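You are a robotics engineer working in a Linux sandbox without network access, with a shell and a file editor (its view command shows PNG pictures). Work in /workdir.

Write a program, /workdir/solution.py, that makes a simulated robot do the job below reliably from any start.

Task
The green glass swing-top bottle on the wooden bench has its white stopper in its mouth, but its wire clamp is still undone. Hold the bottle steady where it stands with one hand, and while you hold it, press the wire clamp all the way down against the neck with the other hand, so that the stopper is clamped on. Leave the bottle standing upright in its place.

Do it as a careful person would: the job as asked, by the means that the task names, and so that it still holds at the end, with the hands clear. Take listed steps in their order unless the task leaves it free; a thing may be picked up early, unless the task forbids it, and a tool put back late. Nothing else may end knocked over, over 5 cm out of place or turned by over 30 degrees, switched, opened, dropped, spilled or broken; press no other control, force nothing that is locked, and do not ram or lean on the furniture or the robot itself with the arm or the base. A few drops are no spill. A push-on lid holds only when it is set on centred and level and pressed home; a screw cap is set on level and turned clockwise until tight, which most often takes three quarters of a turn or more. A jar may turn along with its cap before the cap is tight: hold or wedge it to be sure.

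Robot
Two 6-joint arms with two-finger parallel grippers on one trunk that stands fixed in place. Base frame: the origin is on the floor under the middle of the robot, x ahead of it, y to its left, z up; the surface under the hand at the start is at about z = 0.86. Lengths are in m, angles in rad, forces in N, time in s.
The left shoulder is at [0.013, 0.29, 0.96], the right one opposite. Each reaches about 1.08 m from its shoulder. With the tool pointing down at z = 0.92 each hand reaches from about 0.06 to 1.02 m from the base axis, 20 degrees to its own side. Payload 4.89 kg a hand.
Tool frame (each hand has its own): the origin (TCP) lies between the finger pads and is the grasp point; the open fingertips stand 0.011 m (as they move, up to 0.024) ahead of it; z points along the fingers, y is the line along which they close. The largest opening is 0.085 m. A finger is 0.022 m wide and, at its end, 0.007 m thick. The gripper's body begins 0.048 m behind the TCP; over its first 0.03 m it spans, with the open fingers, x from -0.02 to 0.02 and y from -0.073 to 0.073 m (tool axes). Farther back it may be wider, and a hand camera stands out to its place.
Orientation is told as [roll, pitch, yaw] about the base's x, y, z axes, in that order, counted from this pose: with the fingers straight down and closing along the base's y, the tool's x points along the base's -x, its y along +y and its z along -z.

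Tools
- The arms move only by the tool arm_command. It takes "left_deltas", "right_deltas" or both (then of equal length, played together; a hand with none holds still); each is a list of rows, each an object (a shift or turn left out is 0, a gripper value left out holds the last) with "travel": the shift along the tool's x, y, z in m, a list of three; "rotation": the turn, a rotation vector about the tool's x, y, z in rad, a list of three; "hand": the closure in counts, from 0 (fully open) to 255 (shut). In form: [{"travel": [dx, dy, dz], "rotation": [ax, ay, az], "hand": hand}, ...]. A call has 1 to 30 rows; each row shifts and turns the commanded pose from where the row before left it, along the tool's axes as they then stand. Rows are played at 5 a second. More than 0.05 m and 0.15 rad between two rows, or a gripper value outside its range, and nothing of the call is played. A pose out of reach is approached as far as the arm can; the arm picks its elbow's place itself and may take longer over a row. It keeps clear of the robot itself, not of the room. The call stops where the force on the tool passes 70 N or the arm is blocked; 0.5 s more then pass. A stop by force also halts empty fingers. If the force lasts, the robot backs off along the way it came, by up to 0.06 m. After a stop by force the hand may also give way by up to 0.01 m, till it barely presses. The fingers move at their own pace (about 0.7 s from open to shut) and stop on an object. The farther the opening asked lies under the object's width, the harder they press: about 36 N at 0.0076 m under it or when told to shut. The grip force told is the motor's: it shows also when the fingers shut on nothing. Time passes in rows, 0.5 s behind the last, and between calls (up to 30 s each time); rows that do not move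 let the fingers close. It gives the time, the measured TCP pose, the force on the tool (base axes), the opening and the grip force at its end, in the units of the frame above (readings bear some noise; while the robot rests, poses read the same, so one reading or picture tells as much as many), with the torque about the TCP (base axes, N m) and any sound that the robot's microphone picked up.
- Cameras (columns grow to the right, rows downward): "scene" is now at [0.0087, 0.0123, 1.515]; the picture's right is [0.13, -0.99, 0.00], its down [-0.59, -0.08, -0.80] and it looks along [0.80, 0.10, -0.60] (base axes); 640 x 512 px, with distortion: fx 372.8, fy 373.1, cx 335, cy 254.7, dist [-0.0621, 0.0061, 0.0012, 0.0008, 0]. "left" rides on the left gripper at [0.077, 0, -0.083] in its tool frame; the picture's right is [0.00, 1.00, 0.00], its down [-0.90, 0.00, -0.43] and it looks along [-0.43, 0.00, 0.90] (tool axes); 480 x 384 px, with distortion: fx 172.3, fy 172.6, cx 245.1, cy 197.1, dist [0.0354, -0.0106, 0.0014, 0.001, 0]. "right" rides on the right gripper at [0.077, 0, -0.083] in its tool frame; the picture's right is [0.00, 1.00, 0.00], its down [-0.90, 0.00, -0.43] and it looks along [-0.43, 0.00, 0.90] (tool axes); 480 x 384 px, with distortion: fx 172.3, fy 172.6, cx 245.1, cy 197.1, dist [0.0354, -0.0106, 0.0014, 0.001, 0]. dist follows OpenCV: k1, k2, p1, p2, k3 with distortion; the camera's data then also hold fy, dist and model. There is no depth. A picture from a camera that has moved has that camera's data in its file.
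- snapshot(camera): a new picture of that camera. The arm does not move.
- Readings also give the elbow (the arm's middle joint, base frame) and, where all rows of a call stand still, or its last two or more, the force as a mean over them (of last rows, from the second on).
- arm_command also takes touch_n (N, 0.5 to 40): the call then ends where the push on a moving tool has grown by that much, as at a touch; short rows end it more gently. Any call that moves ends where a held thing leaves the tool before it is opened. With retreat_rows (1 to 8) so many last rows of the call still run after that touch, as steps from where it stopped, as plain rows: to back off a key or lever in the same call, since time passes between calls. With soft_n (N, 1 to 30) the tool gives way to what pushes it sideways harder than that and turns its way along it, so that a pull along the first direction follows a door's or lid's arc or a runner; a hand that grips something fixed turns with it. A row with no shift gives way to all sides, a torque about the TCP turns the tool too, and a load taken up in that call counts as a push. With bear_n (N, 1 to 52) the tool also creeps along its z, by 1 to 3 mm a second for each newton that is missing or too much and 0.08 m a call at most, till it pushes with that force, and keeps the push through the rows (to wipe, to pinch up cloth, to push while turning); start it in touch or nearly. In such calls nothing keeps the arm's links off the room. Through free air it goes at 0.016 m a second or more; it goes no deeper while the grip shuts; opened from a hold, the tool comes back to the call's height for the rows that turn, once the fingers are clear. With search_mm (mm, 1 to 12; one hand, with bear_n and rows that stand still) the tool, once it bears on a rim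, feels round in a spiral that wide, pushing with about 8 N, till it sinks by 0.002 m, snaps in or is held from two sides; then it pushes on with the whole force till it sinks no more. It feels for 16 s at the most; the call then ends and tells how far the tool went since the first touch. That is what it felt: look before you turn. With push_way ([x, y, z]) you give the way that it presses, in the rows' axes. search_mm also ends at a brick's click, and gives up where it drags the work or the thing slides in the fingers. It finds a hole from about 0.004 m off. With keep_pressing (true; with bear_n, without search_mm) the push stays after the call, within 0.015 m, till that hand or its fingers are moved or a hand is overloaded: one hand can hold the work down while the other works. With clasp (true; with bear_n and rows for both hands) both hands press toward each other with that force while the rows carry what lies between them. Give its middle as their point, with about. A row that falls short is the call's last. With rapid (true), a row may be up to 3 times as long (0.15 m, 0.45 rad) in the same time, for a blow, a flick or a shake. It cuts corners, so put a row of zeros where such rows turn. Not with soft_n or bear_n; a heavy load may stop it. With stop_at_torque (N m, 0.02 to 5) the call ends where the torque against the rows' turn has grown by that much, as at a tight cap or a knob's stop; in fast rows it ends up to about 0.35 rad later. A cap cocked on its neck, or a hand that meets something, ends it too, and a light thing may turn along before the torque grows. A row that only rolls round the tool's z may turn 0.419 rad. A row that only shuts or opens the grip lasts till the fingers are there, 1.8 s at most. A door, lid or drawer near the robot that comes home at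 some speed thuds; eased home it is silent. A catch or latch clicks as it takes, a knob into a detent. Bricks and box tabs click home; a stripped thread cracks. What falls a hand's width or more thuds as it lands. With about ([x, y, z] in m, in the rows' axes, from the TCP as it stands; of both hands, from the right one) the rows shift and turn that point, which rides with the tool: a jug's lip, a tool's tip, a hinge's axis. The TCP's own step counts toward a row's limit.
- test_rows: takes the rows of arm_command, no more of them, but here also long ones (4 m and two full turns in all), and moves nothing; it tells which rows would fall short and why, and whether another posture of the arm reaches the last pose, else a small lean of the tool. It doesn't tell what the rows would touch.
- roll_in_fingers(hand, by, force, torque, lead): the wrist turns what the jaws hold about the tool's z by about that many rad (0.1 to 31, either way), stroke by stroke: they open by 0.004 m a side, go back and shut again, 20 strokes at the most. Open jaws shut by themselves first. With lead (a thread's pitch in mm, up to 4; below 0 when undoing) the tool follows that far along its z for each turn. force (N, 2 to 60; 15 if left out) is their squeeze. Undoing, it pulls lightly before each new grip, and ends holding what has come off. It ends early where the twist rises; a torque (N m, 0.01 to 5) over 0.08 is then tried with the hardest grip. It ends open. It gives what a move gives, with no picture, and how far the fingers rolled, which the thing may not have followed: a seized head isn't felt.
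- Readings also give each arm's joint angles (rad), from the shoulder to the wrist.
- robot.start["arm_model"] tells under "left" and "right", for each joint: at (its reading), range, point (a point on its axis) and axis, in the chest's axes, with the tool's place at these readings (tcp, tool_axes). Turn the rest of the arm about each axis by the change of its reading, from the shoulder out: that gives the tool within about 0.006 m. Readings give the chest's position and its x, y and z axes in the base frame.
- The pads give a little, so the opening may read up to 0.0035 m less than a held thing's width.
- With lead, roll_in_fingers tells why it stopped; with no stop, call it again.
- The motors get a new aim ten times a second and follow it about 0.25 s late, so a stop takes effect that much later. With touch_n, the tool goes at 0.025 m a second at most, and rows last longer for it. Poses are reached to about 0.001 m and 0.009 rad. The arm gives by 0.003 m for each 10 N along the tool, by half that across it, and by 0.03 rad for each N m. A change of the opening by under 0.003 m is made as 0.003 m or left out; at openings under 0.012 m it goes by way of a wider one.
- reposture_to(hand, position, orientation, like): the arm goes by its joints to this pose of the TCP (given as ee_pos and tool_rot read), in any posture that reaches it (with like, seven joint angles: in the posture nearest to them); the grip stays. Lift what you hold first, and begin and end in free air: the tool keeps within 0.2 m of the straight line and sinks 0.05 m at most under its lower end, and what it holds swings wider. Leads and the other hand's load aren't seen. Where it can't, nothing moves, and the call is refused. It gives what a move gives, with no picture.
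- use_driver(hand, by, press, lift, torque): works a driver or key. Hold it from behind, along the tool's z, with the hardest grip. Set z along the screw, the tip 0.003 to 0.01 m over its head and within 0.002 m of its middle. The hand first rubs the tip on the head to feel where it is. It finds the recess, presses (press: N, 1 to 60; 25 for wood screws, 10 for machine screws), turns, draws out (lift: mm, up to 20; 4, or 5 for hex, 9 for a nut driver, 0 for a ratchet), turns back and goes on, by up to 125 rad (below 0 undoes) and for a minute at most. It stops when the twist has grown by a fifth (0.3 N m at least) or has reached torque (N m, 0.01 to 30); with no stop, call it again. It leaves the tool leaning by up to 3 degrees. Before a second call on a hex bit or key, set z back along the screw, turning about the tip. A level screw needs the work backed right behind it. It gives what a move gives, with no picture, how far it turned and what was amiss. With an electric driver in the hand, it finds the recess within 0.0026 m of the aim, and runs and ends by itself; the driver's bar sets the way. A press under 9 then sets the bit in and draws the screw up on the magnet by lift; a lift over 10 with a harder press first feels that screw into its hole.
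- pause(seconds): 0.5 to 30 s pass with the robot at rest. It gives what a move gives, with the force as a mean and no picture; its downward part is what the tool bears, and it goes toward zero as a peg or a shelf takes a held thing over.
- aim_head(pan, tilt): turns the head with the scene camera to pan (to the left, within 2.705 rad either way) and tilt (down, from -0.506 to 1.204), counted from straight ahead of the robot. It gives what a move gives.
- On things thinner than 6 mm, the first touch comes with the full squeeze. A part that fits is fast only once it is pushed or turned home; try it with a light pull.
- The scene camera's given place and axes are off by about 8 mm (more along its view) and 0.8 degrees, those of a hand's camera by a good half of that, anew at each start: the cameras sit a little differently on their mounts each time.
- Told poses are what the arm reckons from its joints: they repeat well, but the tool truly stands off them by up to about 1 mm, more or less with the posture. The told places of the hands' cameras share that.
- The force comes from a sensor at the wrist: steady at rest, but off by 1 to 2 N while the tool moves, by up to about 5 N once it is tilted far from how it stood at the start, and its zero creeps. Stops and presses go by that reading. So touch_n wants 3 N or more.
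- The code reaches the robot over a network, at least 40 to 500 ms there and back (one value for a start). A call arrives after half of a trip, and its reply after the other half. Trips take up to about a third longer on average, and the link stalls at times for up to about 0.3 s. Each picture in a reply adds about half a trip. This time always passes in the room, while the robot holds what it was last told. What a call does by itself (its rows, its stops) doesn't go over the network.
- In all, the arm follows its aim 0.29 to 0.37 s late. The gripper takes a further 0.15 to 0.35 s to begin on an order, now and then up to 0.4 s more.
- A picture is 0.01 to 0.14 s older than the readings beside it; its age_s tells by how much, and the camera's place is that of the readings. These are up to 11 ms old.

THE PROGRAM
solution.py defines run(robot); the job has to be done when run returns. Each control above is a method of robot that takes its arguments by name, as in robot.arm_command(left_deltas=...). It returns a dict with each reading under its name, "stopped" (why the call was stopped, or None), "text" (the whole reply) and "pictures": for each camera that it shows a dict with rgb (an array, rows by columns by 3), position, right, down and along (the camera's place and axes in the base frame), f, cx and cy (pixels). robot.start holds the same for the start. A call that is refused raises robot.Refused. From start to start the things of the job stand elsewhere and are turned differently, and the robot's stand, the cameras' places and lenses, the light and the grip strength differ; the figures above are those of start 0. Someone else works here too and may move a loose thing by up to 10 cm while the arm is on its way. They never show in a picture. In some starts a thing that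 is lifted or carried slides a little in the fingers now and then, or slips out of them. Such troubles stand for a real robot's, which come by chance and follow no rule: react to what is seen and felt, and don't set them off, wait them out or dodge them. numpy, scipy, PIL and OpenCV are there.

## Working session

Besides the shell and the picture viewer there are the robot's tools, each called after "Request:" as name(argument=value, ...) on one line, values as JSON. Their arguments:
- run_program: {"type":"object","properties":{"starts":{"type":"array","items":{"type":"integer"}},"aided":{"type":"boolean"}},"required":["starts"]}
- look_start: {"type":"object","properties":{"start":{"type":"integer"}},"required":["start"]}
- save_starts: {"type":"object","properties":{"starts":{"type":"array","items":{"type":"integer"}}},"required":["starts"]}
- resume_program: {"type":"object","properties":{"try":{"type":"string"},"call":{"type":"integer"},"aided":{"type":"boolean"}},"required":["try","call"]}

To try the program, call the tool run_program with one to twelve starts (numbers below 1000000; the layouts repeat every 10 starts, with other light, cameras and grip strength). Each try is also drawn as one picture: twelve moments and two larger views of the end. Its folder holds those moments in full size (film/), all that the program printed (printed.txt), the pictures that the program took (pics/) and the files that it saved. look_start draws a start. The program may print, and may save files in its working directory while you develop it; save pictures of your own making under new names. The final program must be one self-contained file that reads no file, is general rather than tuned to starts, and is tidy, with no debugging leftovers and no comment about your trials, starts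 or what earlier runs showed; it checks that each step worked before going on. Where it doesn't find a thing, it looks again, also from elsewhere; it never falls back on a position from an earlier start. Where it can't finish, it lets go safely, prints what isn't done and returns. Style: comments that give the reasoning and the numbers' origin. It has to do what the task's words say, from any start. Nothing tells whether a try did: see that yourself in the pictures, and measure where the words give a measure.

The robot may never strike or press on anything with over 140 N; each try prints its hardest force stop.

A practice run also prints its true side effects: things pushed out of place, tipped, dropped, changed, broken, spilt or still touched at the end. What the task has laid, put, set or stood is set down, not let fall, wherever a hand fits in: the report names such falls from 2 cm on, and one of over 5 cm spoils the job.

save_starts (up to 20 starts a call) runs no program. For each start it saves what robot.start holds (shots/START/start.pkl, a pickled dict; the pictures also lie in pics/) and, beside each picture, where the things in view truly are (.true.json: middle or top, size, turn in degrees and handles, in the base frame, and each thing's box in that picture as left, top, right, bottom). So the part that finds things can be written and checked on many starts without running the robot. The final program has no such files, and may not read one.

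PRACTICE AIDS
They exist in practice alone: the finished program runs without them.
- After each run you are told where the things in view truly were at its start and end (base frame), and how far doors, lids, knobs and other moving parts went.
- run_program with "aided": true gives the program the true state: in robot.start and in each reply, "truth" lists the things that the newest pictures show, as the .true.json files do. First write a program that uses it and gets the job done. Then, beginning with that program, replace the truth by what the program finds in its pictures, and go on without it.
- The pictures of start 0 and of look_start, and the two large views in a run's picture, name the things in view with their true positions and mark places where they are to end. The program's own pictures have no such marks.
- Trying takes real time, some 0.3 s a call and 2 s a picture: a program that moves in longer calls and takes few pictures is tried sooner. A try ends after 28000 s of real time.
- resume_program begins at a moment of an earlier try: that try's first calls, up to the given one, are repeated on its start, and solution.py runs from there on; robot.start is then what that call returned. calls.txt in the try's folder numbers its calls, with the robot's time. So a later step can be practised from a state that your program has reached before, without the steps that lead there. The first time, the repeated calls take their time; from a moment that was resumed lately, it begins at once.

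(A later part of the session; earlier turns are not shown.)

```bash
cd /workdir; ls; ls runs | tail -30; cat src/10_head.py src/20_see.py
```

```text
dev
pics
runs
shots
solution.py
src
start0
view
002_start8
003_start8
004_start0
004_start1
004_start18
004_start2
004_start3
004_start4
004_start5
004_start6
004_start7
004_start9
005_start10
005_start11
005_start13
005_start14
005_start17
005_start19
"""Clamp the stopper of the green swing-top bottle.

One hand takes the bottle round its body, where it stands.  The other, with its
fingers shut, follows the wire clamp's crossbar down its arc till it lies against
the neck.  Which hand does what, and from which side, is chosen from where the
bottle stands, where its clamp points and what stands round it.

Lengths are in m, forces in N, angles in rad; places are in the robot's base frame.
"""
import cv2
import numpy as np
from scipy.optimize import minimize
from scipy.spatial.transform import Rotation

rad = np.radians
UP = np.array([0.0, 0.0, 1.0])
HANDS = ("left", "right")
BENCH_Z = 0.86                      # given with the task

# The bottle, measured in close pictures; heights count from the bench.
# Its outline as (height, radius): body, shoulder, neck.
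GLASS = np.array([(0.0, 0.036), (0.145, 0.036), (0.215, 0.015), (0.26, 0.0145)])
# The white stopper is a dome over a red washer.
STOPPER = np.array([(0.263, 0.0135), (0.271, 0.0132), (0.277, 0.008), (0.279, 0.0)])
PIVOT_H = 0.232                     # the wire ring in which the clamp is hinged
# One side of the undone clamp as (outward, sideways, above the hinge): hinge, knee, end.
# A crossbar joins the two ends.
CLAMP = np.array([(0.0, 0.0165, 0.0), (0.019, 0.0145, 0.017), (0.045, 0.009, 0.024)])
SWING = rad(80)                     # from undone to lying against the neck

# The gripper, from the robot's description.
OPEN, SHUT = 0, 255
HALF_OPEN = 0.0425
TIP_SHUT = 0.024                    # shut fingertips stand this far ahead of the TCP


class Unfinished(Exception):
    """The job cannot be carried on; the text tells why."""


def other(hand):
    return HANDS[hand == "left"]


def heading(azimuth):
    """The level unit vector(s) toward an azimuth."""
    return np.stack([np.cos(azimuth), np.sin(azimuth), np.zeros_like(azimuth)], -1)


def hand_axes(azimuth, tilt, lean=0.0, spin=0.0):
    """Tool axes (columns) of a hand whose wrist stands out toward `azimuth`, `tilt` from
    the vertical and leaning sideways by `lean`.  Its camera is on the outer side, unless
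    `spin` turns it round the fingers."""
    turn = Rotation.from_euler("ZXY", [azimuth, lean, tilt]) * Rotation.from_euler("Z", spin)
    return turn.as_matrix() @ np.diag([1.0, -1.0, -1.0])


def clamp_wire(foot, azimuth, swing=0.0):
    """The clamp's six corners, hinge to hinge, when it has swung down by `swing`."""
    out, side, up = np.vstack([CLAMP, CLAMP[::-1] * [1, -1, 1]]).T
    out, up = (out * np.cos(swing) + up * np.sin(swing), up * np.cos(swing) - out * np.sin(swing))
    return (foot + np.outer(out, heading(azimuth)) + np.outer(side, heading(azimuth + np.pi / 2))
            + np.outer(PIVOT_H + up, UP))


# ----------------------------------------------------------------------------------
# Seeing.  Everything is found the same way: a measured shape is projected into the
# picture at many places, and the place where the picture agrees best is taken.
# ----------------------------------------------------------------------------------

def grid(*ranges):
    """All combinations of the ranges' values, one to a row."""
    return np.stack(np.meshgrid(*ranges, indexing="ij"), -1).reshape(-1, len(ranges))


def around(reach, step):
    return np.arange(-round(reach / step), round(reach / step) + 1) * step


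def on_bench(xy):
    return np.concatenate([xy, np.full_like(xy[..., :1], BENCH_Z)], -1)


def normalised(vectors):
    return vectors / np.maximum(np.linalg.norm(vectors, axis=-1, keepdims=True), 1e-9)


def climb(score, start, steps):
    """The top of `score` nearest to `start`, and its height."""
    simplex = start + np.vstack([np.zeros(len(steps)), np.diag(steps)])
    top = minimize(lambda x: -float(score(x)), start, method="Nelder-Mead",
                   options={"initial_simplex": simplex, "xatol": 2e-5, "fatol": 1e-4})
    return top.x, -top.fun


class View:
    """A picture with its camera.  `mount` moves the camera along its own axes."""

    def __init__(self, picture, mount=(0, 0, 0)):
        self.axes = np.array([picture["right"], picture["down"], picture["along"]], float)
        self.position = np.array(picture["position"], float) + np.dot(mount, self.axes)
        self.lens = (picture["f"], picture["fy"], picture["cx"], picture["cy"], *picture["dist"])
        # Differences of logarithms do not change with the brightness or the colour cast.
        self.log = np.log(cv2.GaussianBlur(np.float32(picture["rgb"]), (0, 0), 0.6) + 12)
        self.green = cv2.GaussianBlur(self.log[..., 1] - self.log[..., 0], (0, 0), 0.8)

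    def pixels(self, local):
        """Pixels of points given in the camera's axes; far outside for what it cannot see."""
        fx, fy, cx, cy, k1, k2, p1, p2, k3 = self.lens
        depth = np.maximum(local[..., 2], 1e-3)
        x, y = local[..., 0] / depth, local[..., 1] / depth
        r2 = x * x + y * y
        bulge = 1 + r2 * (k1 + r2 * (k2 + r2 * k3))
        uv = np.stack([cx + fx * (x * bulge + 2 * p1 * x * y + p2 * (r2 + 2 * x * x)),
                       cy + fy * (y * bulge + p1 * (r2 + 2 * y * y) + 2 * p2 * x * y)], -1)
        return np.where(r2[..., None] < 3.5, uv, -1e3)      # the lens model folds back farther out

    def project(self, points):
        return self.pixels((points - self.position) @ self.axes.T)

    @staticmethod
    def read(image, uv):
        """The image's values at these pixels; nan outside."""
        flat = np.float32(uv).reshape(-1, 2)
        table = np.resize(flat, (len(flat) // 1024 + 1, min(len(flat), 1024), 2))
        values = cv2.remap(image, table, None, cv2.INTER_LINEAR, borderValue=(np.nan,) * 4)
        return values.reshape(-1, *image.shape[2:])[:len(flat)].reshape(uv.shape[:-1] + image.shape[2:])

    def at(self, image, points):
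        return self.read(image, self.project(points))


# The straight edges of one open finger's pad, in tool axes, from the gripper's measures:
# the two of its tip, the far long one, and both of the light strip on the camera's side.
PAD_EDGES = np.array([
    [(0.011, 0.0440, 0.011), (0.011, 0.0485, 0.011)], [(0.008, 0.0425, 0.011), (-0.008, 0.0425, 0.011)],
    [(-0.011, 0.0425, 0.005), (-0.011, 0.0425, -0.022)],
    [(0.011, 0.0437, 0.008), (0.011, 0.0437, -0.024)], [(0.011, 0.0497, 0.008), (0.011, 0.0497, -0.024)]])
CAMERA_PLACE = np.array([0.0766, 0.0, -0.0832])     # the hand cameras as told, in tool axes
CAMERA_AXES = np.array([[0.0, 1.0, 0.0], [-0.9026, 0.0, -0.4305], [-0.4305, 0.0, 0.9026]])


def find_mount(views):
    """How far a hand's camera sits from its told place, along its own axes.  That may be
    as much as the open fingers have to spare round the bottle, so it is measured on the
    pads, which stay put in all these views while the background changes."""
    edges = (np.vstack([PAD_EDGES, PAD_EDGES * [1, -1, 1]]) - CAMERA_PLACE) @ CAMERA_AXES.T
    t = np.linspace(0, 1, 6)[:, None]
    points = edges[:, :1] * (1 - t) + edges[:, 1:] * t
    ends = views[0].pixels(edges)
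    across = normalised(ends[:, 1] - ends[:, 0])[:, None, ::-1] * [1, -1]

    def score(mount, reach):
        uv = views[0].pixels(points - mount[..., None, None, :])
        steps = [np.abs(v.read(v.log, uv + reach * across) - v.read(v.log, uv - reach * across)).max(-1)
                 for v in views]
        return np.nan_to_num(np.mean([s / (s + 0.25) for s in steps], 0)).mean((-1, -2))

    mounts = grid(*[around(0.014, 0.001)] * 3)
    mount, _ = climb(lambda m: score(m, 1.0), mounts[score(mounts, 1.5).argmax()], [0.0005] * 3)
    return mount


def rim_of(view, foot, profile, turns):
    """Points on the outline of a round thing (its profile as height, radius) that stands
    at `foot`, and the ways out of it there.  Turn 0 is its side, pi/2 its top."""
    sight = normalised(foot + profile[:, 0].mean() * UP - view.position)
    side = normalised(np.cross(sight, UP))[..., None, :]
    out = np.cos(turns)[:, None] * side + np.sin(turns)[:, None] * np.cross(side, sight[..., None, :])
    level = out * [1, 1, 0]
    reach = (np.linalg.norm(level, axis=-1)[..., None] * profile[:, 1] + out[..., 2:] * profile[:, 0])
    height, radius = np.moveaxis(profile[reach.argmax(-1)][..., None], -2, 0)
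    return foot[..., None, :] + height * UP + radius * normalised(level), out


def sides_of(view, foot, profile, heights):
    """The same for the two flanks of a tall round thing, at these heights."""
    sight = (foot - view.position) * [1, 1, 0]
    out = normalised(np.cross(sight, UP))[..., None, :] * np.repeat([1, -1], len(heights))[:, None]
    heights = np.tile(heights, 2)[:, None]
    radius = np.interp(heights, *profile.T)
    # From close by, the lines of sight graze a cylinder short of its full width.
    radius = radius / np.sqrt(np.maximum(1 - radius ** 2 / (sight * sight).sum(-1)[..., None, None], 0.7))
    return foot[..., None, :] + heights * UP + radius * out, out


def step_across(view, image, outline, reach, full):
    """By how much the image is higher just inside an outline than just outside:
    -1 to 1 for each point, about 0.75 at a step of `full`, 0 where it is out of view."""
    points, out = outline
    step = view.at(image, points - reach * out) - view.at(image, points + reach * out)
    return np.tanh(np.nan_to_num(step) / full)


GREEN = GLASS - [0, 0.003]      # the outermost 3 mm of the glass show no colour


def glass_score(view, foot, reach):
    """The glass makes whatever is behind it greener, by about 0.3 in log(G/R).
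    Both flanks have to show that, as must the edge of the foot."""
    flanks = step_across(view, view.green, sides_of(view, foot, GREEN, np.linspace(0.01, 0.19, 10)), reach, 0.25)
    base = step_across(view, view.green, rim_of(view, foot, GREEN[:1], rad([-135, -110, -90, -70, -45])), reach, 0.25)
    both = flanks.reshape(*flanks.shape[:-1], 2, -1).mean(-1)
    return 0.4 * both.min(-1) + 0.4 * both.mean(-1) + 0.2 * base.mean(-1)


def stopper_score(view, foot, reach):
    """The white stopper is far bluer than wood, glass or its red washer."""
    rim = rim_of(view, foot, STOPPER, rad(np.arange(0, 360, 22.5)))
    return step_across(view, view.log[..., 2], rim, reach, 0.8).mean(-1)


def find_bottle(view, near, reach, stopper=0.5):
    """The bottle's foot within `reach` of `near`, and a score up to 1.
    `stopper` is the share that the stopper has in it."""
    def score(xy, blur):
        foot = on_bench(xy)
        return (stopper * stopper_score(view, foot, blur)
                + (1 - stopper) * glass_score(view, foot, blur + 0.001))

    places = near[:2] + grid(*[around(reach, 0.004)] * 2)
    xy, top = climb(lambda xy: score(xy, 0.003), places[score(places, 0.005).argmax()], [0.002] * 2)
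    return on_bench(xy), top


def wire_score(view, wire):
    """How plainly the clamp shows with its corners at `wire` (..., 6, 3): up to 1.
    Bare steel may look brighter, darker or just greyer than what is behind it, so a wire
    is a thin line that differs from both its sides in the same way, in any colour."""
    parts = []
    for corner, first, last in ((0, 0.5, 1), (1, 0.1, 0.95), (2, 0.15, 0.85), (3, 0.05, 0.9), (4, 0, 0.5)):
        a, b = wire[..., corner, None, :], wire[..., corner + 1, None, :]
        uv = view.project(a + np.linspace(first, last, 6)[:, None] * (b - a))
        across = 2.5 * normalised(uv[..., -1:, :] - uv[..., :1, :])[..., ::-1] * [1, -1]
        on = view.read(view.log, uv)
        left, right = on - view.read(view.log, uv + across), on - view.read(view.log, uv - across)
        line = np.nan_to_num(np.maximum(np.minimum(left, right), -np.maximum(left, right))).max(-1).clip(0)
        parts.append((line / (line + 0.15)).mean(-1))
    # A geometric mean: a single crack in the bench then does not pass for a clamp.
    return np.exp(np.log(np.stack(parts, -1) + 0.05) @ [0.1, 0.25, 0.3, 0.25, 0.1]) - 0.05


def clamp_scores(view, foot, azimuths, swings):
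    """wire_score for each azimuth and swing, allowing the foot 1.5 mm of play."""
    wires = np.array([[clamp_wire(foot, azimuth, swing) for swing in swings] for azimuth in azimuths])
    play = grid(*[around(0.0015, 0.00075)] * 2) @ view.axes[:2]
    return wire_score(view, wires[:, :, None] + play[:, None]).max(-1)
```

```bash
cd /workdir; cat src/30_arm.py src/40_move.py
```

```text
# ----------------------------------------------------------------------------------
# The arms and the room round them
# ----------------------------------------------------------------------------------

class Arm:
    """Closed-form kinematics of one arm, in the posture family that it starts in
    (elbow up, wrist not flipped).  The left arm is the mirror image of the right."""

    # Lengths worked out from robot.start["arm_model"] with all joints at zero.
    UPPER, FORE, WRIST, TOOL = 0.425, 0.392, 0.100, 0.242
    SIDE_UPPER, SIDE_FORE, SIDE_WRIST = 0.138, 0.007, 0.134     # offsets from the turning axis
    REAL = [0, 1, 3, 4, 5, 6]                                   # joint 2 is a dummy

    def __init__(self, hand, start):
        model = start["arm_model"][hand]
        self.mirror = np.array([1.0, -1.0 if hand == "left" else 1.0, 1.0])
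        self.base = np.add(start["chest position"], model["point"][0])
        # Stay 0.15 rad inside the joints' stops, and away from the stretched elbow
        # and the straight wrist, where the arm cannot follow small steps.
        self.low, self.high = (np.array(model["range"])[self.REAL] + [0.15, -0.15]).T
        self.low[2], self.low[4], self.high[4] = 0.3, 0.35, np.pi - 0.35

    def solve(self, p, axes):
        """Joint angles for the TCP at p (..., 3) with these tool axes; nan if out of reach."""
        x, z = axes[..., 0] * self.mirror, axes[..., 2] * self.mirror
        wrist = (p - self.base) * self.mirror - self.TOOL * z
        with np.errstate(invalid="ignore"):
            pan = (np.arctan2(wrist[..., 1], wrist[..., 0])
                   - np.arcsin(self.SIDE_WRIST / np.hypot(wrist[..., 0], wrist[..., 1])))
            ahead, across = heading(pan), heading(pan + np.pi / 2)
            link = np.cross(z, across)
            link /= np.linalg.norm(link, axis=-1, keepdims=True)
            end = wrist - self.WRIST * link
            a, b = (end * ahead).sum(-1), end[..., 2]
            elbow = np.arccos((a * a + b * b - self.UPPER ** 2 - self.FORE ** 2)
                              / (2 * self.UPPER * self.FORE))
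            lift = np.arctan2(a, b) - np.arctan2(self.FORE * np.sin(elbow),
                                                 self.UPPER + self.FORE * np.cos(elbow))
            pitch = np.arctan2(-link[..., 2], (link * ahead).sum(-1))
            roll = np.arctan2(-(x * np.cross(z, link)).sum(-1), -(x * link).sum(-1))
            q = np.stack([pan, lift, elbow, lift + elbow - pitch,
                          np.arccos((z * across).sum(-1)), roll], -1)
            return np.where(((q > self.low) & (q < self.high)).all(-1, keepdims=True), q, np.nan)

    def skeleton(self, q):
        """The ends of the links from shoulder to TCP (..., 7, 3) and the tool axes."""
        pan, lift, elbow, bend, swivel, roll = np.moveaxis(q[..., None], -2, 0)
        ahead, across = heading(pan[..., 0]), heading(pan[..., 0] + np.pi / 2)
        upper = self.UPPER * (np.sin(lift) * ahead + np.cos(lift) * UP)
        fore = upper + self.FORE * (np.sin(lift + elbow) * ahead + np.cos(lift + elbow) * UP)
        link = np.cos(lift + elbow - bend) * ahead - np.sin(lift + elbow - bend) * UP
        z = np.cos(swivel) * across + np.sin(swivel) * np.cross(across, link)
        x = -np.cos(roll) * link - np.sin(roll) * np.cross(z, link)
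        wrist = fore + self.SIDE_WRIST * across + self.WRIST * link
        ends = np.stack([self.SIDE_UPPER * across, upper + self.SIDE_UPPER * across,
                         upper + self.SIDE_FORE * across, fore + self.SIDE_FORE * across,
                         fore + self.SIDE_WRIST * across, wrist, wrist + self.TOOL * z], -2)
        x, z = x * self.mirror, z * self.mirror
        return self.base + ends * self.mirror, np.stack([x, np.cross(z, x), z], -1)

    def pose(self, q):
        ends, axes = self.skeleton(q)
        return ends[..., -1, :], axes

    def balls(self, q, shut=False):
        """Balls that cover the arm, its gripper and its camera: centres (..., n, 3), radii."""
        ends, axes = self.skeleton(q)
        centres, radii = [], []
        # Link, the stretch of it to cover (the joints' caps stand out), balls, radius.
        for link, first, last, count, radius in (
                (0, 0.4, 1.0, 4, 0.062), (1, 0.5, 1.0, 2, 0.062), (2, 0.12, 0.88, 7, 0.047),
                (3, -0.15, 1.0, 4, 0.047), (4, -0.2, 1.0, 4, 0.047), (5, -0.08, 0.5, 5, 0.044)):
            t = np.linspace(first, last, count)[:, None]
            centres.append(ends[..., [link], :] * (1 - t) + ends[..., [link + 1], :] * t)
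            radii += [radius] * count
        # In tool axes: one side's linkage and finger, then the palm and the camera.
        side = ([(0, 0.046, -0.068, 0.021), (0, 0.02, -0.034, 0.021), (0, 0, -0.008, 0.016),
                 (0, 0, 0.012, 0.013)] if shut else
                [(0, 0.054, -0.085, 0.021), (0, 0.056, -0.047, 0.023), (0, 0.048, -0.018, 0.015),
                 (0, 0.046, 0.001, 0.013)])
        hand = np.vstack([side, np.multiply(side, [1, -1, 1, 1]),
                          [(0, 0, -0.095, 0.036), (0.055, 0, -0.115, 0.02), (0.084, 0, -0.097, 0.026)]])
        centres.append(ends[..., [-1], :] + hand[:, :3] @ np.swapaxes(axes, -1, -2))
        return np.concatenate(centres, -2), np.concatenate([radii, hand[:, 3]])


# What stands about, measured in pictures from the foot of the tomato mill and from the
# capper's red pad.  Both are screwed to the bench, and the program finds them anew each
# time.  Rods are (from, to, radius); posts stand upright: (x, y, radius, bottom, top).
MILL_RODS = [
    ((0, -0.04, 0.177), (0, 0.19, 0.177), 0.038),               # barrel
    ((0, -0.095, 0.18), (0, -0.095, 0.065), 0.022),             # crank
    ((0, -0.1, 0.065), (0, -0.165, 0.065), 0.015),              # its handle
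    ((0.3, -0.03, 0), (0.3, 0.25, 0), 0.11),                    # crate and funnel
    ((0.4, -0.05, 0.5), (0.4, 0.5, 0.5), 0.12),                 # shelf
    ((0.43, -0.4, 0.36), (0.43, -1.0, 0.36), 0.05)]             # window sill
MILL_POSTS = [
    (0, 0, 0.075, 0, 0.015), (0, 0, 0.042, 0, 0.25), (0, 0, 0.072, 0.25, 0.285),   # foot to hopper
    (0.26, -0.354, 0.033, 0, 0.23), (0.28, -0.439, 0.033, 0, 0.23)]                # sauce bottles
CAPPER_RODS = [
    ((0.08, 0, 0), (0.08, 0, 0.27), 0.03), ((0.08, 0, 0.27), (0.02, 0, 0.3), 0.03),    # column, head
    ((0.08, 0, 0.264), (-0.06, 0, 0.645), 0.02)]                                       # lever
WALL_BEHIND_MILL = 0.46
HEAD_ROD = ((-0.06, 0, 0.9), (-0.06, 0, 1.52), 0.1)             # the robot's own neck and head


def gap_to_rod(points, a, b, radius):
    way, offset = np.subtract(b, a), points - a
    t = np.clip(offset @ way / (way @ way), 0, 1)
    return np.linalg.norm(offset - t[..., None] * way, axis=-1) - radius


def gap_to_post(points, foot, radius, bottom, top):
    offset = points - foot
    beside = np.hypot(offset[..., 0], offset[..., 1]) - radius
    beyond = np.maximum(offset[..., 2] - top, bottom - offset[..., 2])
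    return np.where((beside > 0) & (beyond > 0), np.hypot(beside, beyond), np.maximum(beside, beyond))


class Room:
    """Tells how much air there is between an arm and everything else."""

    def __init__(self, mill, capper):
        self.wall = mill[0] + WALL_BEHIND_MILL
        self.rods = [HEAD_ROD] + [(foot + a, foot + b, radius)
                                  for foot, rods in ((mill, MILL_RODS), (capper, CAPPER_RODS))
                                  for a, b, radius in rods]
        self.posts = [(mill + (x, y, 0), *size) for x, y, *size in MILL_POSTS]

    def air(self, balls, bottle=None):
        """The least gap of each set of balls; minus infinity for a pose out of reach."""
        centres, radii = balls
        posts = list(self.posts)
        if bottle is not None:      # the glass, the stopper, and all that the clamp can sweep
            posts += [(bottle, GLASS[0, 1], 0, PIVOT_H), (bottle, 0.016, 0, STOPPER[-1, 0]),
                      (bottle, 0.05, 0.19, 0.258)]
        gaps = ([centres[..., 2] - BENCH_Z, self.wall - centres[..., 0]]
                + [gap_to_rod(centres, *rod) for rod in self.rods]
                + [gap_to_post(centres, *post) for post in posts])
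        return np.nan_to_num((np.min(gaps, 0) - radii).min(-1), nan=-np.inf)


def air_between(first, second):
    """The least gap between two arms' balls; their leading axes broadcast."""
    (a, ra), (b, rb) = first, second
    square = ((a * a).sum(-1)[..., :, None] + (b * b).sum(-1)[..., None, :]
              - 2 * a @ np.swapaxes(b, -1, -2))
    gap = np.sqrt(np.maximum(square, 0)) - ra[:, None] - rb
    return np.nan_to_num(gap.min((-1, -2)), nan=-np.inf)


# ----------------------------------------------------------------------------------
# Choosing how to hold and how to press
# ----------------------------------------------------------------------------------

# The pads (22 mm wide) take the body just under its shoulder: as near to the clamp
# as the glass is straight.
GRIP_H = 0.12
GRIP_SHORT = 0.003      # the pads move this far forward as they close on the body
STAND_OFF = 0.13        # the holding hand waits this far back and takes a look
HOVER = 0.035           # the pressing fingertips wait this far over the crossbar


def hold_point(foot, axes, back=0.0):
    """The holding hand's TCP, `back` along its fingers from the grip."""
    return foot + GRIP_H * UP - (GRIP_SHORT + back) * axes[:, 2]


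def press_point(foot, azimuth, axes, swing, back=0.0):
    """The pressing hand's TCP with its tips `back` from the crossbar at that swing.
    The tips' end is 22 mm long; the bar is met 3 mm inside its middle, which leaves
    room between the tips and the bottle's shoulder at the bottom of the arc."""
    bar = clamp_wire(foot, azimuth, swing)[2:4].mean(0)
    outward = np.cross(axes[:, 2], heading(azimuth + np.pi / 2))
    return bar + 0.003 * outward - (TIP_SHUT + back) * axes[:, 2]


def hold_options(arm, room, foot):
    """Ways to hold: (tool axes, the arm's balls along its way in, air, dislike)."""
    ways = [(azimuth, tilt) for azimuth in rad(np.arange(70, 291, 7.5)) for tilt in rad([62, 70])]
    axes = np.array([hand_axes(*way) for way in ways])
    points = np.array([[hold_point(foot, a, back) for back in np.linspace(0, STAND_OFF, 5)]
                       for a in axes])
    balls = arm.balls(arm.solve(points, axes[:, None]))
    dislike = np.array([0.002 * abs(azimuth - np.pi) + 0.02 * abs(tilt - rad(70))
                        for azimuth, tilt in ways])
    return axes, balls, room.air(balls).min(1), dislike


def press_options(arm, room, foot, azimuth):
    """Ways to press, in the same form.  The bar moves outward at first and inward at
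    last, so fingers tilted by about 20 degrees push well over the whole arc, and the
    gripper's body passes the stopper.  Leaning or spinning is a way out of a crowd."""
    ways = [(tilt, lean, spin) for tilt in rad([12, 20, 28]) for lean in rad([-24, -12, 0, 12, 24])
            for spin in rad([-155, -25, 0, 25, 155, 180])]
    axes = np.array([hand_axes(azimuth, *way) for way in ways])
    points = np.array([[press_point(foot, azimuth, a, swing, back) for swing, back in
                        ((0, HOVER), (0, 0), (SWING / 2, 0), (SWING, 0))] for a in axes])
    centres, radii = balls = arm.balls(arm.solve(points, axes[:, None]), shut=True)
    # The stopper's place is known to a millimetre or two, so 8 mm of air are enough there.
    to_stopper = (gap_to_post(centres, foot, 0.016, 0, STOPPER[-1, 0]) - radii)[..., radii > 0.016]
    air = np.where(to_stopper.min((1, 2)) > 0.008, room.air(balls).min(1), -np.inf)
    dislike = np.array([0.03 * abs(tilt - rad(20)) + 0.04 * abs(lean) + 0.004 * abs(spin)
                        + 0.01 * abs(np.sin(spin)) for tilt, lean, spin in ways])
    return axes, balls, air, dislike


def choose_stance(arms, room, foot, azimuth):
    """(holding hand, its axes, the pressing hand's axes, the least air) with most room.
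    More than 5 cm of air counts for nothing, so that the dislikes then decide."""
    best = (-np.inf, None)
    for holder in HANDS:
        h_axes, h_balls, h_air, h_dislike = hold_options(arms[holder], room, foot)
        p_axes, p_balls, p_air, p_dislike = press_options(arms[other(holder)], room, foot, azimuth)
        for i in np.flatnonzero(h_air > 0):
            between = air_between((h_balls[0][i, 0], h_balls[1]), p_balls).min(1)
            airs = np.stack([np.full_like(p_air, h_air[i]), p_air, between])
            score = (np.minimum(airs, 0.05).min(0) + 0.1 * np.minimum(airs, 0.08).sum(0)
                     - h_dislike[i] - p_dislike)
            j = score.argmax()
            if score[j] > best[0]:
                best = (score[j], (holder, h_axes[i], p_axes[j], airs[:, j].min()))
    return best[1]


def choose_look(arms, room, foot, spot, taken):
    """(hand, TCP, axes) for a look down at the bottle, with its stopper at `spot` in tool
    axes.  Steep looks are best, and each should come from another side than those `taken`."""
    ways = [(azimuth, tilt) for azimuth in rad(np.arange(120, 241, 15)) for tilt in rad([0, 8, 16, 24, 32, 40])]
    axes = np.array([hand_axes(*way) for way in ways])
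    points = foot + STOPPER[1, 0] * UP - axes @ spot
    lenses = points + axes @ CAMERA_PLACE
    dislike = np.array([0.04 * tilt + 0.003 * abs(azimuth - np.pi) for azimuth, tilt in ways])
    for _, lens in taken:
        dislike += 0.5 * np.maximum(0.06 - np.linalg.norm((lenses - lens)[:, :2], axis=1), 0)
    scores = []
    for hand in HANDS:
        air = room.air(arms[hand].balls(arms[hand].solve(points, axes)), foot)
        change = 0.015 if taken and hand != taken[-1][0] else 0.0
        scores.append(np.where(air > 0.02, np.minimum(air, 0.05) - dislike - change, -np.inf))
    if not np.isfinite(scores).any():
        raise Unfinished("no hand can get a look at the bottle")
    hand, i = np.unravel_index(np.argmax(scores), np.shape(scores))
    return HANDS[hand], points[i], axes[i]


# ----------------------------------------------------------------------------------
# Moving
# ----------------------------------------------------------------------------------

ROW_SHIFT, ROW_TURN, MOST_ROWS = 0.035, 0.11, 30    # well inside the limits of a row


class Body:
    """The robot with its newest readings, and moves in base coordinates."""

    def __init__(self, robot):
        self.robot, self.now = robot, robot.start
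        self.arms = {hand: Arm(hand, robot.start) for hand in HANDS}
        self.shut = dict.fromkeys(HANDS, False)
        self.room = None

    def pose(self, hand):
        turn = Rotation.from_euler("xyz", self.now[hand + "_tool_rot"]).as_matrix()
        return np.array(self.now[hand + "_ee_pos"]), turn @ np.diag([-1.0, 1.0, -1.0])

    def joints(self, hand):
        return np.array(self.now[hand + "_joint angles"])[Arm.REAL]

    def force(self, hand):
        return np.array(self.now[hand + "_force"])

    def rest(self, seconds=0.5):
        self.now = self.robot.pause(seconds=seconds)

    def grip(self, hand, closure):
        self.now = self.robot.arm_command(**{hand + "_deltas": [{"hand": closure}] * 2})
        self.shut[hand] = self.now[hand + "_width"] < 0.01

    def follow(self, hand, poses, **guards):
        """Go through these poses, a row each.  False if the robot stopped on the way."""
        for first in range(0, len(poses), MOST_ROWS):
            rows, (p, axes) = [], self.pose(hand)
            for next_p, next_axes in poses[first:first + MOST_ROWS]:
                rows.append({"travel": (axes.T @ (next_p - p)).tolist(),
                             "rotation": Rotation.from_matrix(axes.T @ next_axes).as_rotvec().tolist()})
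                p, axes = next_p, next_axes
            self.now = self.robot.arm_command(**{hand + "_deltas": rows}, **guards)
            if self.now["stopped"]:
                return False
        return True

    def line(self, hand, p, axes=None, step=ROW_SHIFT, **guards):
        """Go straight to a pose."""
        p0, axes0 = self.pose(hand)
        turn = np.zeros(3) if axes is None else Rotation.from_matrix(axes @ axes0.T).as_rotvec()
        count = int(max(np.linalg.norm(p - p0) / step, np.linalg.norm(turn) / ROW_TURN)) + 1
        return self.follow(hand, [(p0 + t * (p - p0), Rotation.from_rotvec(t * turn).as_matrix() @ axes0)
                                  for t in np.arange(1, count + 1) / count], **guards)

    def air(self, hand, q, bottle):
        """The air round that arm at these joint angles, the other arm staying as it is."""
        balls = self.arms[hand].balls(q, self.shut[hand])
        rest = other(hand)
        return np.minimum(self.room.air(balls, bottle),
                          air_between(balls, self.arms[rest].balls(self.joints(rest), self.shut[rest])))

    def route(self, hand, goal, bottle):
        """Joint angles of the corners of a free way to the goal, or None.  The direct
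        way is tried first, then detours by one or two random postures.  A way should keep
        4 cm of air, or as much as its ends have; one with under 1 cm is no way."""
        arm, here = self.arms[hand], self.joints(hand)
        ends = self.air(hand, np.array([here, goal]), bottle)
        t = np.linspace(0, 1, 15)[:, None]
        rng = np.random.default_rng(0)
        best = (-np.inf, None)
        for corners, count in ((0, 1), (1, 150), (1, 150), (2, 150), (2, 150), (2, 150)):
            share = np.sort(rng.random((count, corners, 1)), 1)
            spread = rng.uniform(0.1, 0.5, (count, 1, 1))
            via = here + share * (goal - here) + spread * rng.standard_normal((count, corners, 6))
            ways = np.concatenate([np.tile(here, (count, 1, 1)), np.clip(via, arm.low, arm.high),
                                   np.tile(goal, (count, 1, 1))], 1)
            q = (ways[:, :-1, None] * (1 - t) + ways[:, 1:, None] * t).reshape(count, -1, 6)
            # What is asked for grows from each end's own air with the distance from that end.
            wanted = 0.04
            for end, air in zip((here, goal), ends):
                wanted = np.minimum(wanted, air - 0.002 + 0.03 * np.linalg.norm(q - end, axis=-1))
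            airs = self.air(hand, q, bottle)
            lack = np.maximum(wanted - airs, 0).max(1)
            length = np.linalg.norm(np.diff(ways, axis=1), axis=-1).sum(1)
            score = np.where((airs > np.minimum(wanted, 0.01)).all(1), -lack - 0.002 * length, -np.inf)
            i = score.argmax()
            if score[i] > best[0]:
                best = (score[i], ways[i])
                if lack[i] < 0.003:
                    break
        return best[1]

    def travel(self, hand, p, axes, bottle):
        """Go to a pose through free air, round the bottle and everything else."""
        arm = self.arms[hand]
        goal = arm.solve(p, axes)
        way = None if np.isnan(goal).any() else self.route(hand, goal, bottle)
        if way is None:
            raise Unfinished(f"the {hand} hand has no free way to {p.round(2)}")
        fine = np.concatenate([np.linspace(a, b, 200) for a, b in zip(way, way[1:])])
        points, turns = arm.pose(fine)
        turned = Rotation.from_matrix(np.swapaxes(turns[:-1], 1, 2) @ turns[1:]).magnitude()
        rows = np.cumsum(np.maximum(np.linalg.norm(np.diff(points, axis=0), axis=1) / ROW_SHIFT,
                                    turned / ROW_TURN))
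        picks = np.searchsorted(rows, np.linspace(0, rows[-1], int(rows[-1]) + 2)[1:-1]) + 1
        self.follow(hand, [(points[i], turns[i]) for i in picks] + [(p, axes)])
        if np.linalg.norm(self.pose(hand)[0] - p) > 0.01:
            raise Unfinished(f"the {hand} hand did not get to {p.round(2)}: {self.now['stopped']}")
```

```bash
cd /workdir; cat dev/exp3.py dev/data.py dev/cam.py dev/mont.py dev/plan_test.py dev/t_mount.py
```

```text
import pickle
def things(r):
    T=r['truth']; T=T['things'] if isinstance(T,dict) else T
    return {o['name']:o for o in T}
def run(robot):
    global GRIP_SHORT
    np.set_printoptions(precision=4,suppress=True)
    B=Body(robot); T=things(robot.start); data=[]
    rng=np.random.default_rng(int(abs(robot.start['left_ee_pos'][0])*1e4))
    state=dict(T)
    def snap(cam,tag):
        s=robot.snapshot(camera=cam); t=things(s); state.update(t)
        data.append(dict(tag=tag,cam=cam,pic=s['pictures'][cam],truth=dict(state),seen=list(t),pose=B.pose(cam) if cam!='scene' else None,width=B.now.get(cam+'_width')))
        b=state['swing-top bottle']; return np.array(b['centre'][:2]+[.86]), rad(b['yaw']+90)
    try:
        pv=T['tomato mill crank']['pivot'] if 'tomato mill crank' in T else None
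        b=T['swing-top bottle']; foot=np.array(b['centre'][:2]+[.86]); az=rad(b['yaw']+90)
        if pv is None:
            robot.aim_head(pan=0.1,tilt=.7); snap('scene','x'); pv=state['tomato mill crank']['pivot']
        mill=np.array([pv[0],pv[1]+.07,.86]); cap=mill+[.07,-.604,0]
        B.room=Room(mill,cap); down=hand_axes(np.pi,0)
        park={h:np.array([.3,.36 if h=='left' else -.36,1.3]) for h in HANDS}
        for h in HANDS:
            B.travel(h,park[h],down,foot); snap(h,'park')
        B.now=robot.aim_head(pan=0.0,tilt=.7)
        foot,az=snap('scene','scene')
        holder,ha,pa,air=choose_stance(B.arms,B.room,foot,az); presser=other(holder)
        taken=[]; L=None
        for tag,spot in (('A',[0.01,0,.13]),('B',[.035,0,.075]),('C',[.035,0,.075]),('C2',[.035,0,.075])):
            h,p,ax=choose_look(B.arms,B.room,foot+(rng.normal(0,.015,3)*[1,1,0] if tag=='A' else 0),np.array(spot),taken)
            if L and h!=L: B.travel(L,park[L],down,foot)
            L=h; B.travel(L,p,ax,foot); foot,az=snap(L,tag); taken.append((h,data[-1]['pic']['position']))
        B.travel(L,park[L],down,foot)
        holder,ha,pa,air=choose_stance(B.arms,B.room,foot,az); presser=other(holder)
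        GRIP_SHORT=float(rng.choice([.003,.008,.013]))
        B.travel(holder,hold_point(foot,ha,STAND_OFF),ha,foot)
        foot,az=snap(holder,'H1')
        B.line(holder,hold_point(foot,ha,.06),touch_n=4)
        foot,az=snap(holder,'H2')
        B.line(holder,hold_point(foot,ha),touch_n=4); st=B.now['stopped']; B.rest(); f=B.force(holder)
        B.grip(holder,SHUT); print('holder',holder,'short',GRIP_SHORT,st,B.now[holder+'_width'],B.now[holder+'_grip_force'],ha.T@(B.force(holder)-f))
        foot,az=snap(holder,'H3')
        B.travel(presser,press_point(foot,az,pa,0,HOVER+.02),pa,foot)
        foot,az=snap(presser,'D')
        B.grip(presser,SHUT)
        u=heading(az); v=heading(az+np.pi/2); M=np.array([u,v,UP])
        B.line(presser,press_point(foot,az,pa,0,.008),pa,step=.015)
        B.rest(); f0=B.force(presser); h0=B.force(holder)
        ok=B.follow(presser,[(press_point(foot,az,pa,rad(a)),pa) for a in range(0,73,6)],touch_n=10)
        
        for k in range(8):
            B.now=robot.arm_command(**{presser+'_deltas':[{'travel':[0,0,.0015]}]*8},touch_n=6)
            F=M@(B.force(presser)-f0); heard=B.now.get('heard')
            print(k,(M@(B.pose(presser)[0]-press_point(foot,az,pa,SWING))*1000).round(1),'F',F.round(1),heard,(B.now['stopped'] or '')[:30*(k==0)])
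            if heard or np.linalg.norm(F)>45: break
        B.line(presser,B.pose(presser)[0]-.05*pa[:,2]+.01*u,step=.015)
        B.grip(presser,OPEN); print(B.now[holder+'_width'])
        snap(presser,'E')
        B.travel(presser,press_point(foot,az,pa,0,HOVER+.02),pa,None); snap(presser,'E2')
        B.grip(holder,OPEN)
        B.line(holder,hold_point(foot,ha,STAND_OFF),step=.02)
        snap(holder,'F')
    finally:
        pickle.dump(dict(data=data,start={k:v for k,v in robot.start.items()}),open('data.pkl','wb'))
import pickle,glob,numpy as np
def runs(pat):
    out={}
    for f in sorted(glob.glob(f'/workdir/runs/{pat}/data.pkl')):
        out[f.split('/')[-2]]=pickle.load(open(f,'rb'))
    return out
import numpy as np, cv2, json
def load(f):
    c=json.load(open(f.replace('.png','.json'))); 
    for k in ('position','right','down','along','dist'): c[k]=np.array(c[k],float)
    c['rgb']=cv2.imread(f)[...,::-1].copy(); return c
def project(c,P):
    P=np.asarray(P,float); d=P-c['position']
    z=d@c['along']; x=d@c['right']/z; y=d@c['down']/z
    k1,k2,p1,p2,k3=c['dist']; r2=x*x+y*y; s=1+r2*(k1+r2*(k2+r2*k3))
    return np.stack([c['cx']+c['f']*(x*s+2*p1*x*y+p2*(r2+2*x*x)),c['cy']+c['fy']*(y*s+p1*(r2+2*y*y)+2*p2*x*y)],-1)
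def ray(c,uv):
    K=np.array([[c['f'],0,c['cx']],[0,c['fy'],c['cy']],[0,0,1]])
    n=cv2.undistortPoints(np.array(uv,float).reshape(-1,1,2),K,c['dist']).reshape(-1,2)
    d=n[:,:1]*c['right']+n[:,1:]*c['down']+c['along']
    return d/np.linalg.norm(d,axis=1,keepdims=True)
def plane(c,o,a,b,ra,rb,res):
    A=np.arange(ra[0],ra[1],res);B=np.arange(rb[1],rb[0],-res)
    P=np.asarray(o)+A[None,:,None]*np.asarray(a)+B[:,None,None]*np.asarray(b)
    uv=project(c,P).astype(np.float32)
    return cv2.remap(c['rgb'],uv[...,0],uv[...,1],cv2.INTER_CUBIC)
import cv2, numpy as np, sys, json
def mont(ims, cols):
    h=max(i.shape[0] for i in ims); w=max(i.shape[1] for i in ims)
    rows=(len(ims)+cols-1)//cols
    M=np.zeros((rows*h,cols*w,3),np.uint8)
    for k,i in enumerate(ims):
        r,c=divmod(k,cols); M[r*h:r*h+i.shape[0],c*w:c*w+i.shape[1]]=i
    return M
import pickle,json,time
exec(open('src/10_head.py').read()); exec(open('src/30_arm.py').read())
np.set_printoptions(precision=3,suppress=True)
def euler(R):
    return np.degrees(Rotation.from_matrix(R@np.diag([1.,-1,-1])).as_euler('ZXY'))
def pdesc(az,R):
    M=Rotation.from_euler('Z',-az).as_matrix()@R@np.diag([1.,-1,-1]); return np.degrees(Rotation.from_matrix(M).as_euler('XYZ')).round()
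def truth(st):
    T={o['name']:o for o in json.load(open(f'shots/{st}/pics/000_scene.true.json'))['things']}
    return T
if __name__=='__main__':
  for st in range(10):
    s=pickle.load(open(f'shots/{st}/start.pkl','rb')); T=truth(st)
    arms={h:Arm(h,s) for h in HANDS}
    for h in HANDS:
        q=np.array(s[h+'_joint angles'])[Arm.REAL]; p,R=arms[h].pose(q)
        assert np.abs(p-s[h+'_ee_pos']).max()<.003,(p,s[h+'_ee_pos'])
        assert np.abs(arms[h].solve(p,R)-q).max()<1e-6
    pv=T['tomato mill crank']['pivot']; mill=np.array([pv[0],pv[1]+.07,.86]); pv=T['bottle capper lever']['pivot']; cap=np.array([pv[0]-.08,pv[1],.86])
    b=T['swing-top bottle']; foot=np.array(b['centre'][:2]+[.86]); az=rad(b['yaw']+90)
    room=Room(mill,cap); t=time.time()
    holder,ha,pa,air=choose_stance(arms,room,foot,az)
    print(st,foot[:2],round(np.degrees(az)%360),holder,euler(ha),pdesc(az,pa),round(air,3),round(time.time()-t,2))
    row=[]
    for a in range(0,360,20):
        r=choose_stance(arms,room,foot,rad(a)); row.append('--' if r is None else f'{r[0][0]}{r[3]*1000:.0f}')
    print('    ',' '.join(row))
import sys,time; sys.path.insert(0,'dev')
from mont import *; from data import *
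for f in ('10_head','20_see'): exec(open(f'src/{f}.py').read())
np.set_printoptions(precision=1,suppress=True)
R=runs('004_*')
for d in R['004_start9']['data']:
    if d['cam']!='scene':
        p,A=d['pose']; print(d['tag'],A.T@(d['pic']['position']-p)*1000,np.degrees(Rotation.from_matrix(np.array([d['pic'][k] for k in('right','down','along')])@A@CAMERA_AXES.T).as_rotvec())*10)
for n,r in R.items():
  for h in HANDS:
    V=[View(r['start']['pictures'][h])]+[View(d['pic']) for d in r['data'] if d['cam']==h and d['width']>.084]
    t=time.time(); m=find_mount(V[:4]); t=time.time()-t
    print(n,h,m*1000,'singles',' '.join(str((find_mount([v])-m)*1000) for v in V[:5]),round(t,1))
```

```bash
cd /workdir; ls runs/005_start14 runs/005_start14/film; cat runs/005_start14/calls.txt | cut -c1-260; cat runs/005_start14/printed.txt
```

```text
runs/005_start14:
calls.txt
data.pkl
film
film.png
pics
printed.txt
solution.py

runs/005_start14/film:
00_0s.png
01_5s.png
02_5s.png
03_7s.png
04_7s.png
05_13s.png
06_13s.png
07_18s.png
08_18s.png
09_27s.png
10_27s.png
11_31s.png
1 2.6 s arm_command
2 2.9 s snapshot
3 5.1 s arm_command
4 5.3 s snapshot
5 6.9 s aim_head
6 7.2 s snapshot
7 12.5 s arm_command
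8 12.8 s snapshot
9 15.9 s arm_command
10 16.1 s snapshot
11 18.3 s arm_command
12 18.5 s snapshot
13 21.8 s arm_command
14 22.0 s snapshot
15 27.1 s arm_command
16 31.4 s arm_command
Traceback (most recent call last):
  File "solution.py", line 639, in run
    B.travel(holder,hold_point(foot,ha,STAND_OFF),ha,foot)
    ~~~~~~~~^^^^^^^^^^^^^^^^^^^^^^^^^^^^^^^^^^^^^^^^^^^^^^
  File "solution.py", line 603, in travel
    raise Unfinished(f"the {hand} hand did not get to {p.round(2)}: {self.now['stopped']}")
<run_path>.Unfinished: the right hand did not get to [ 0.55 -0.01  1.03]: None
```

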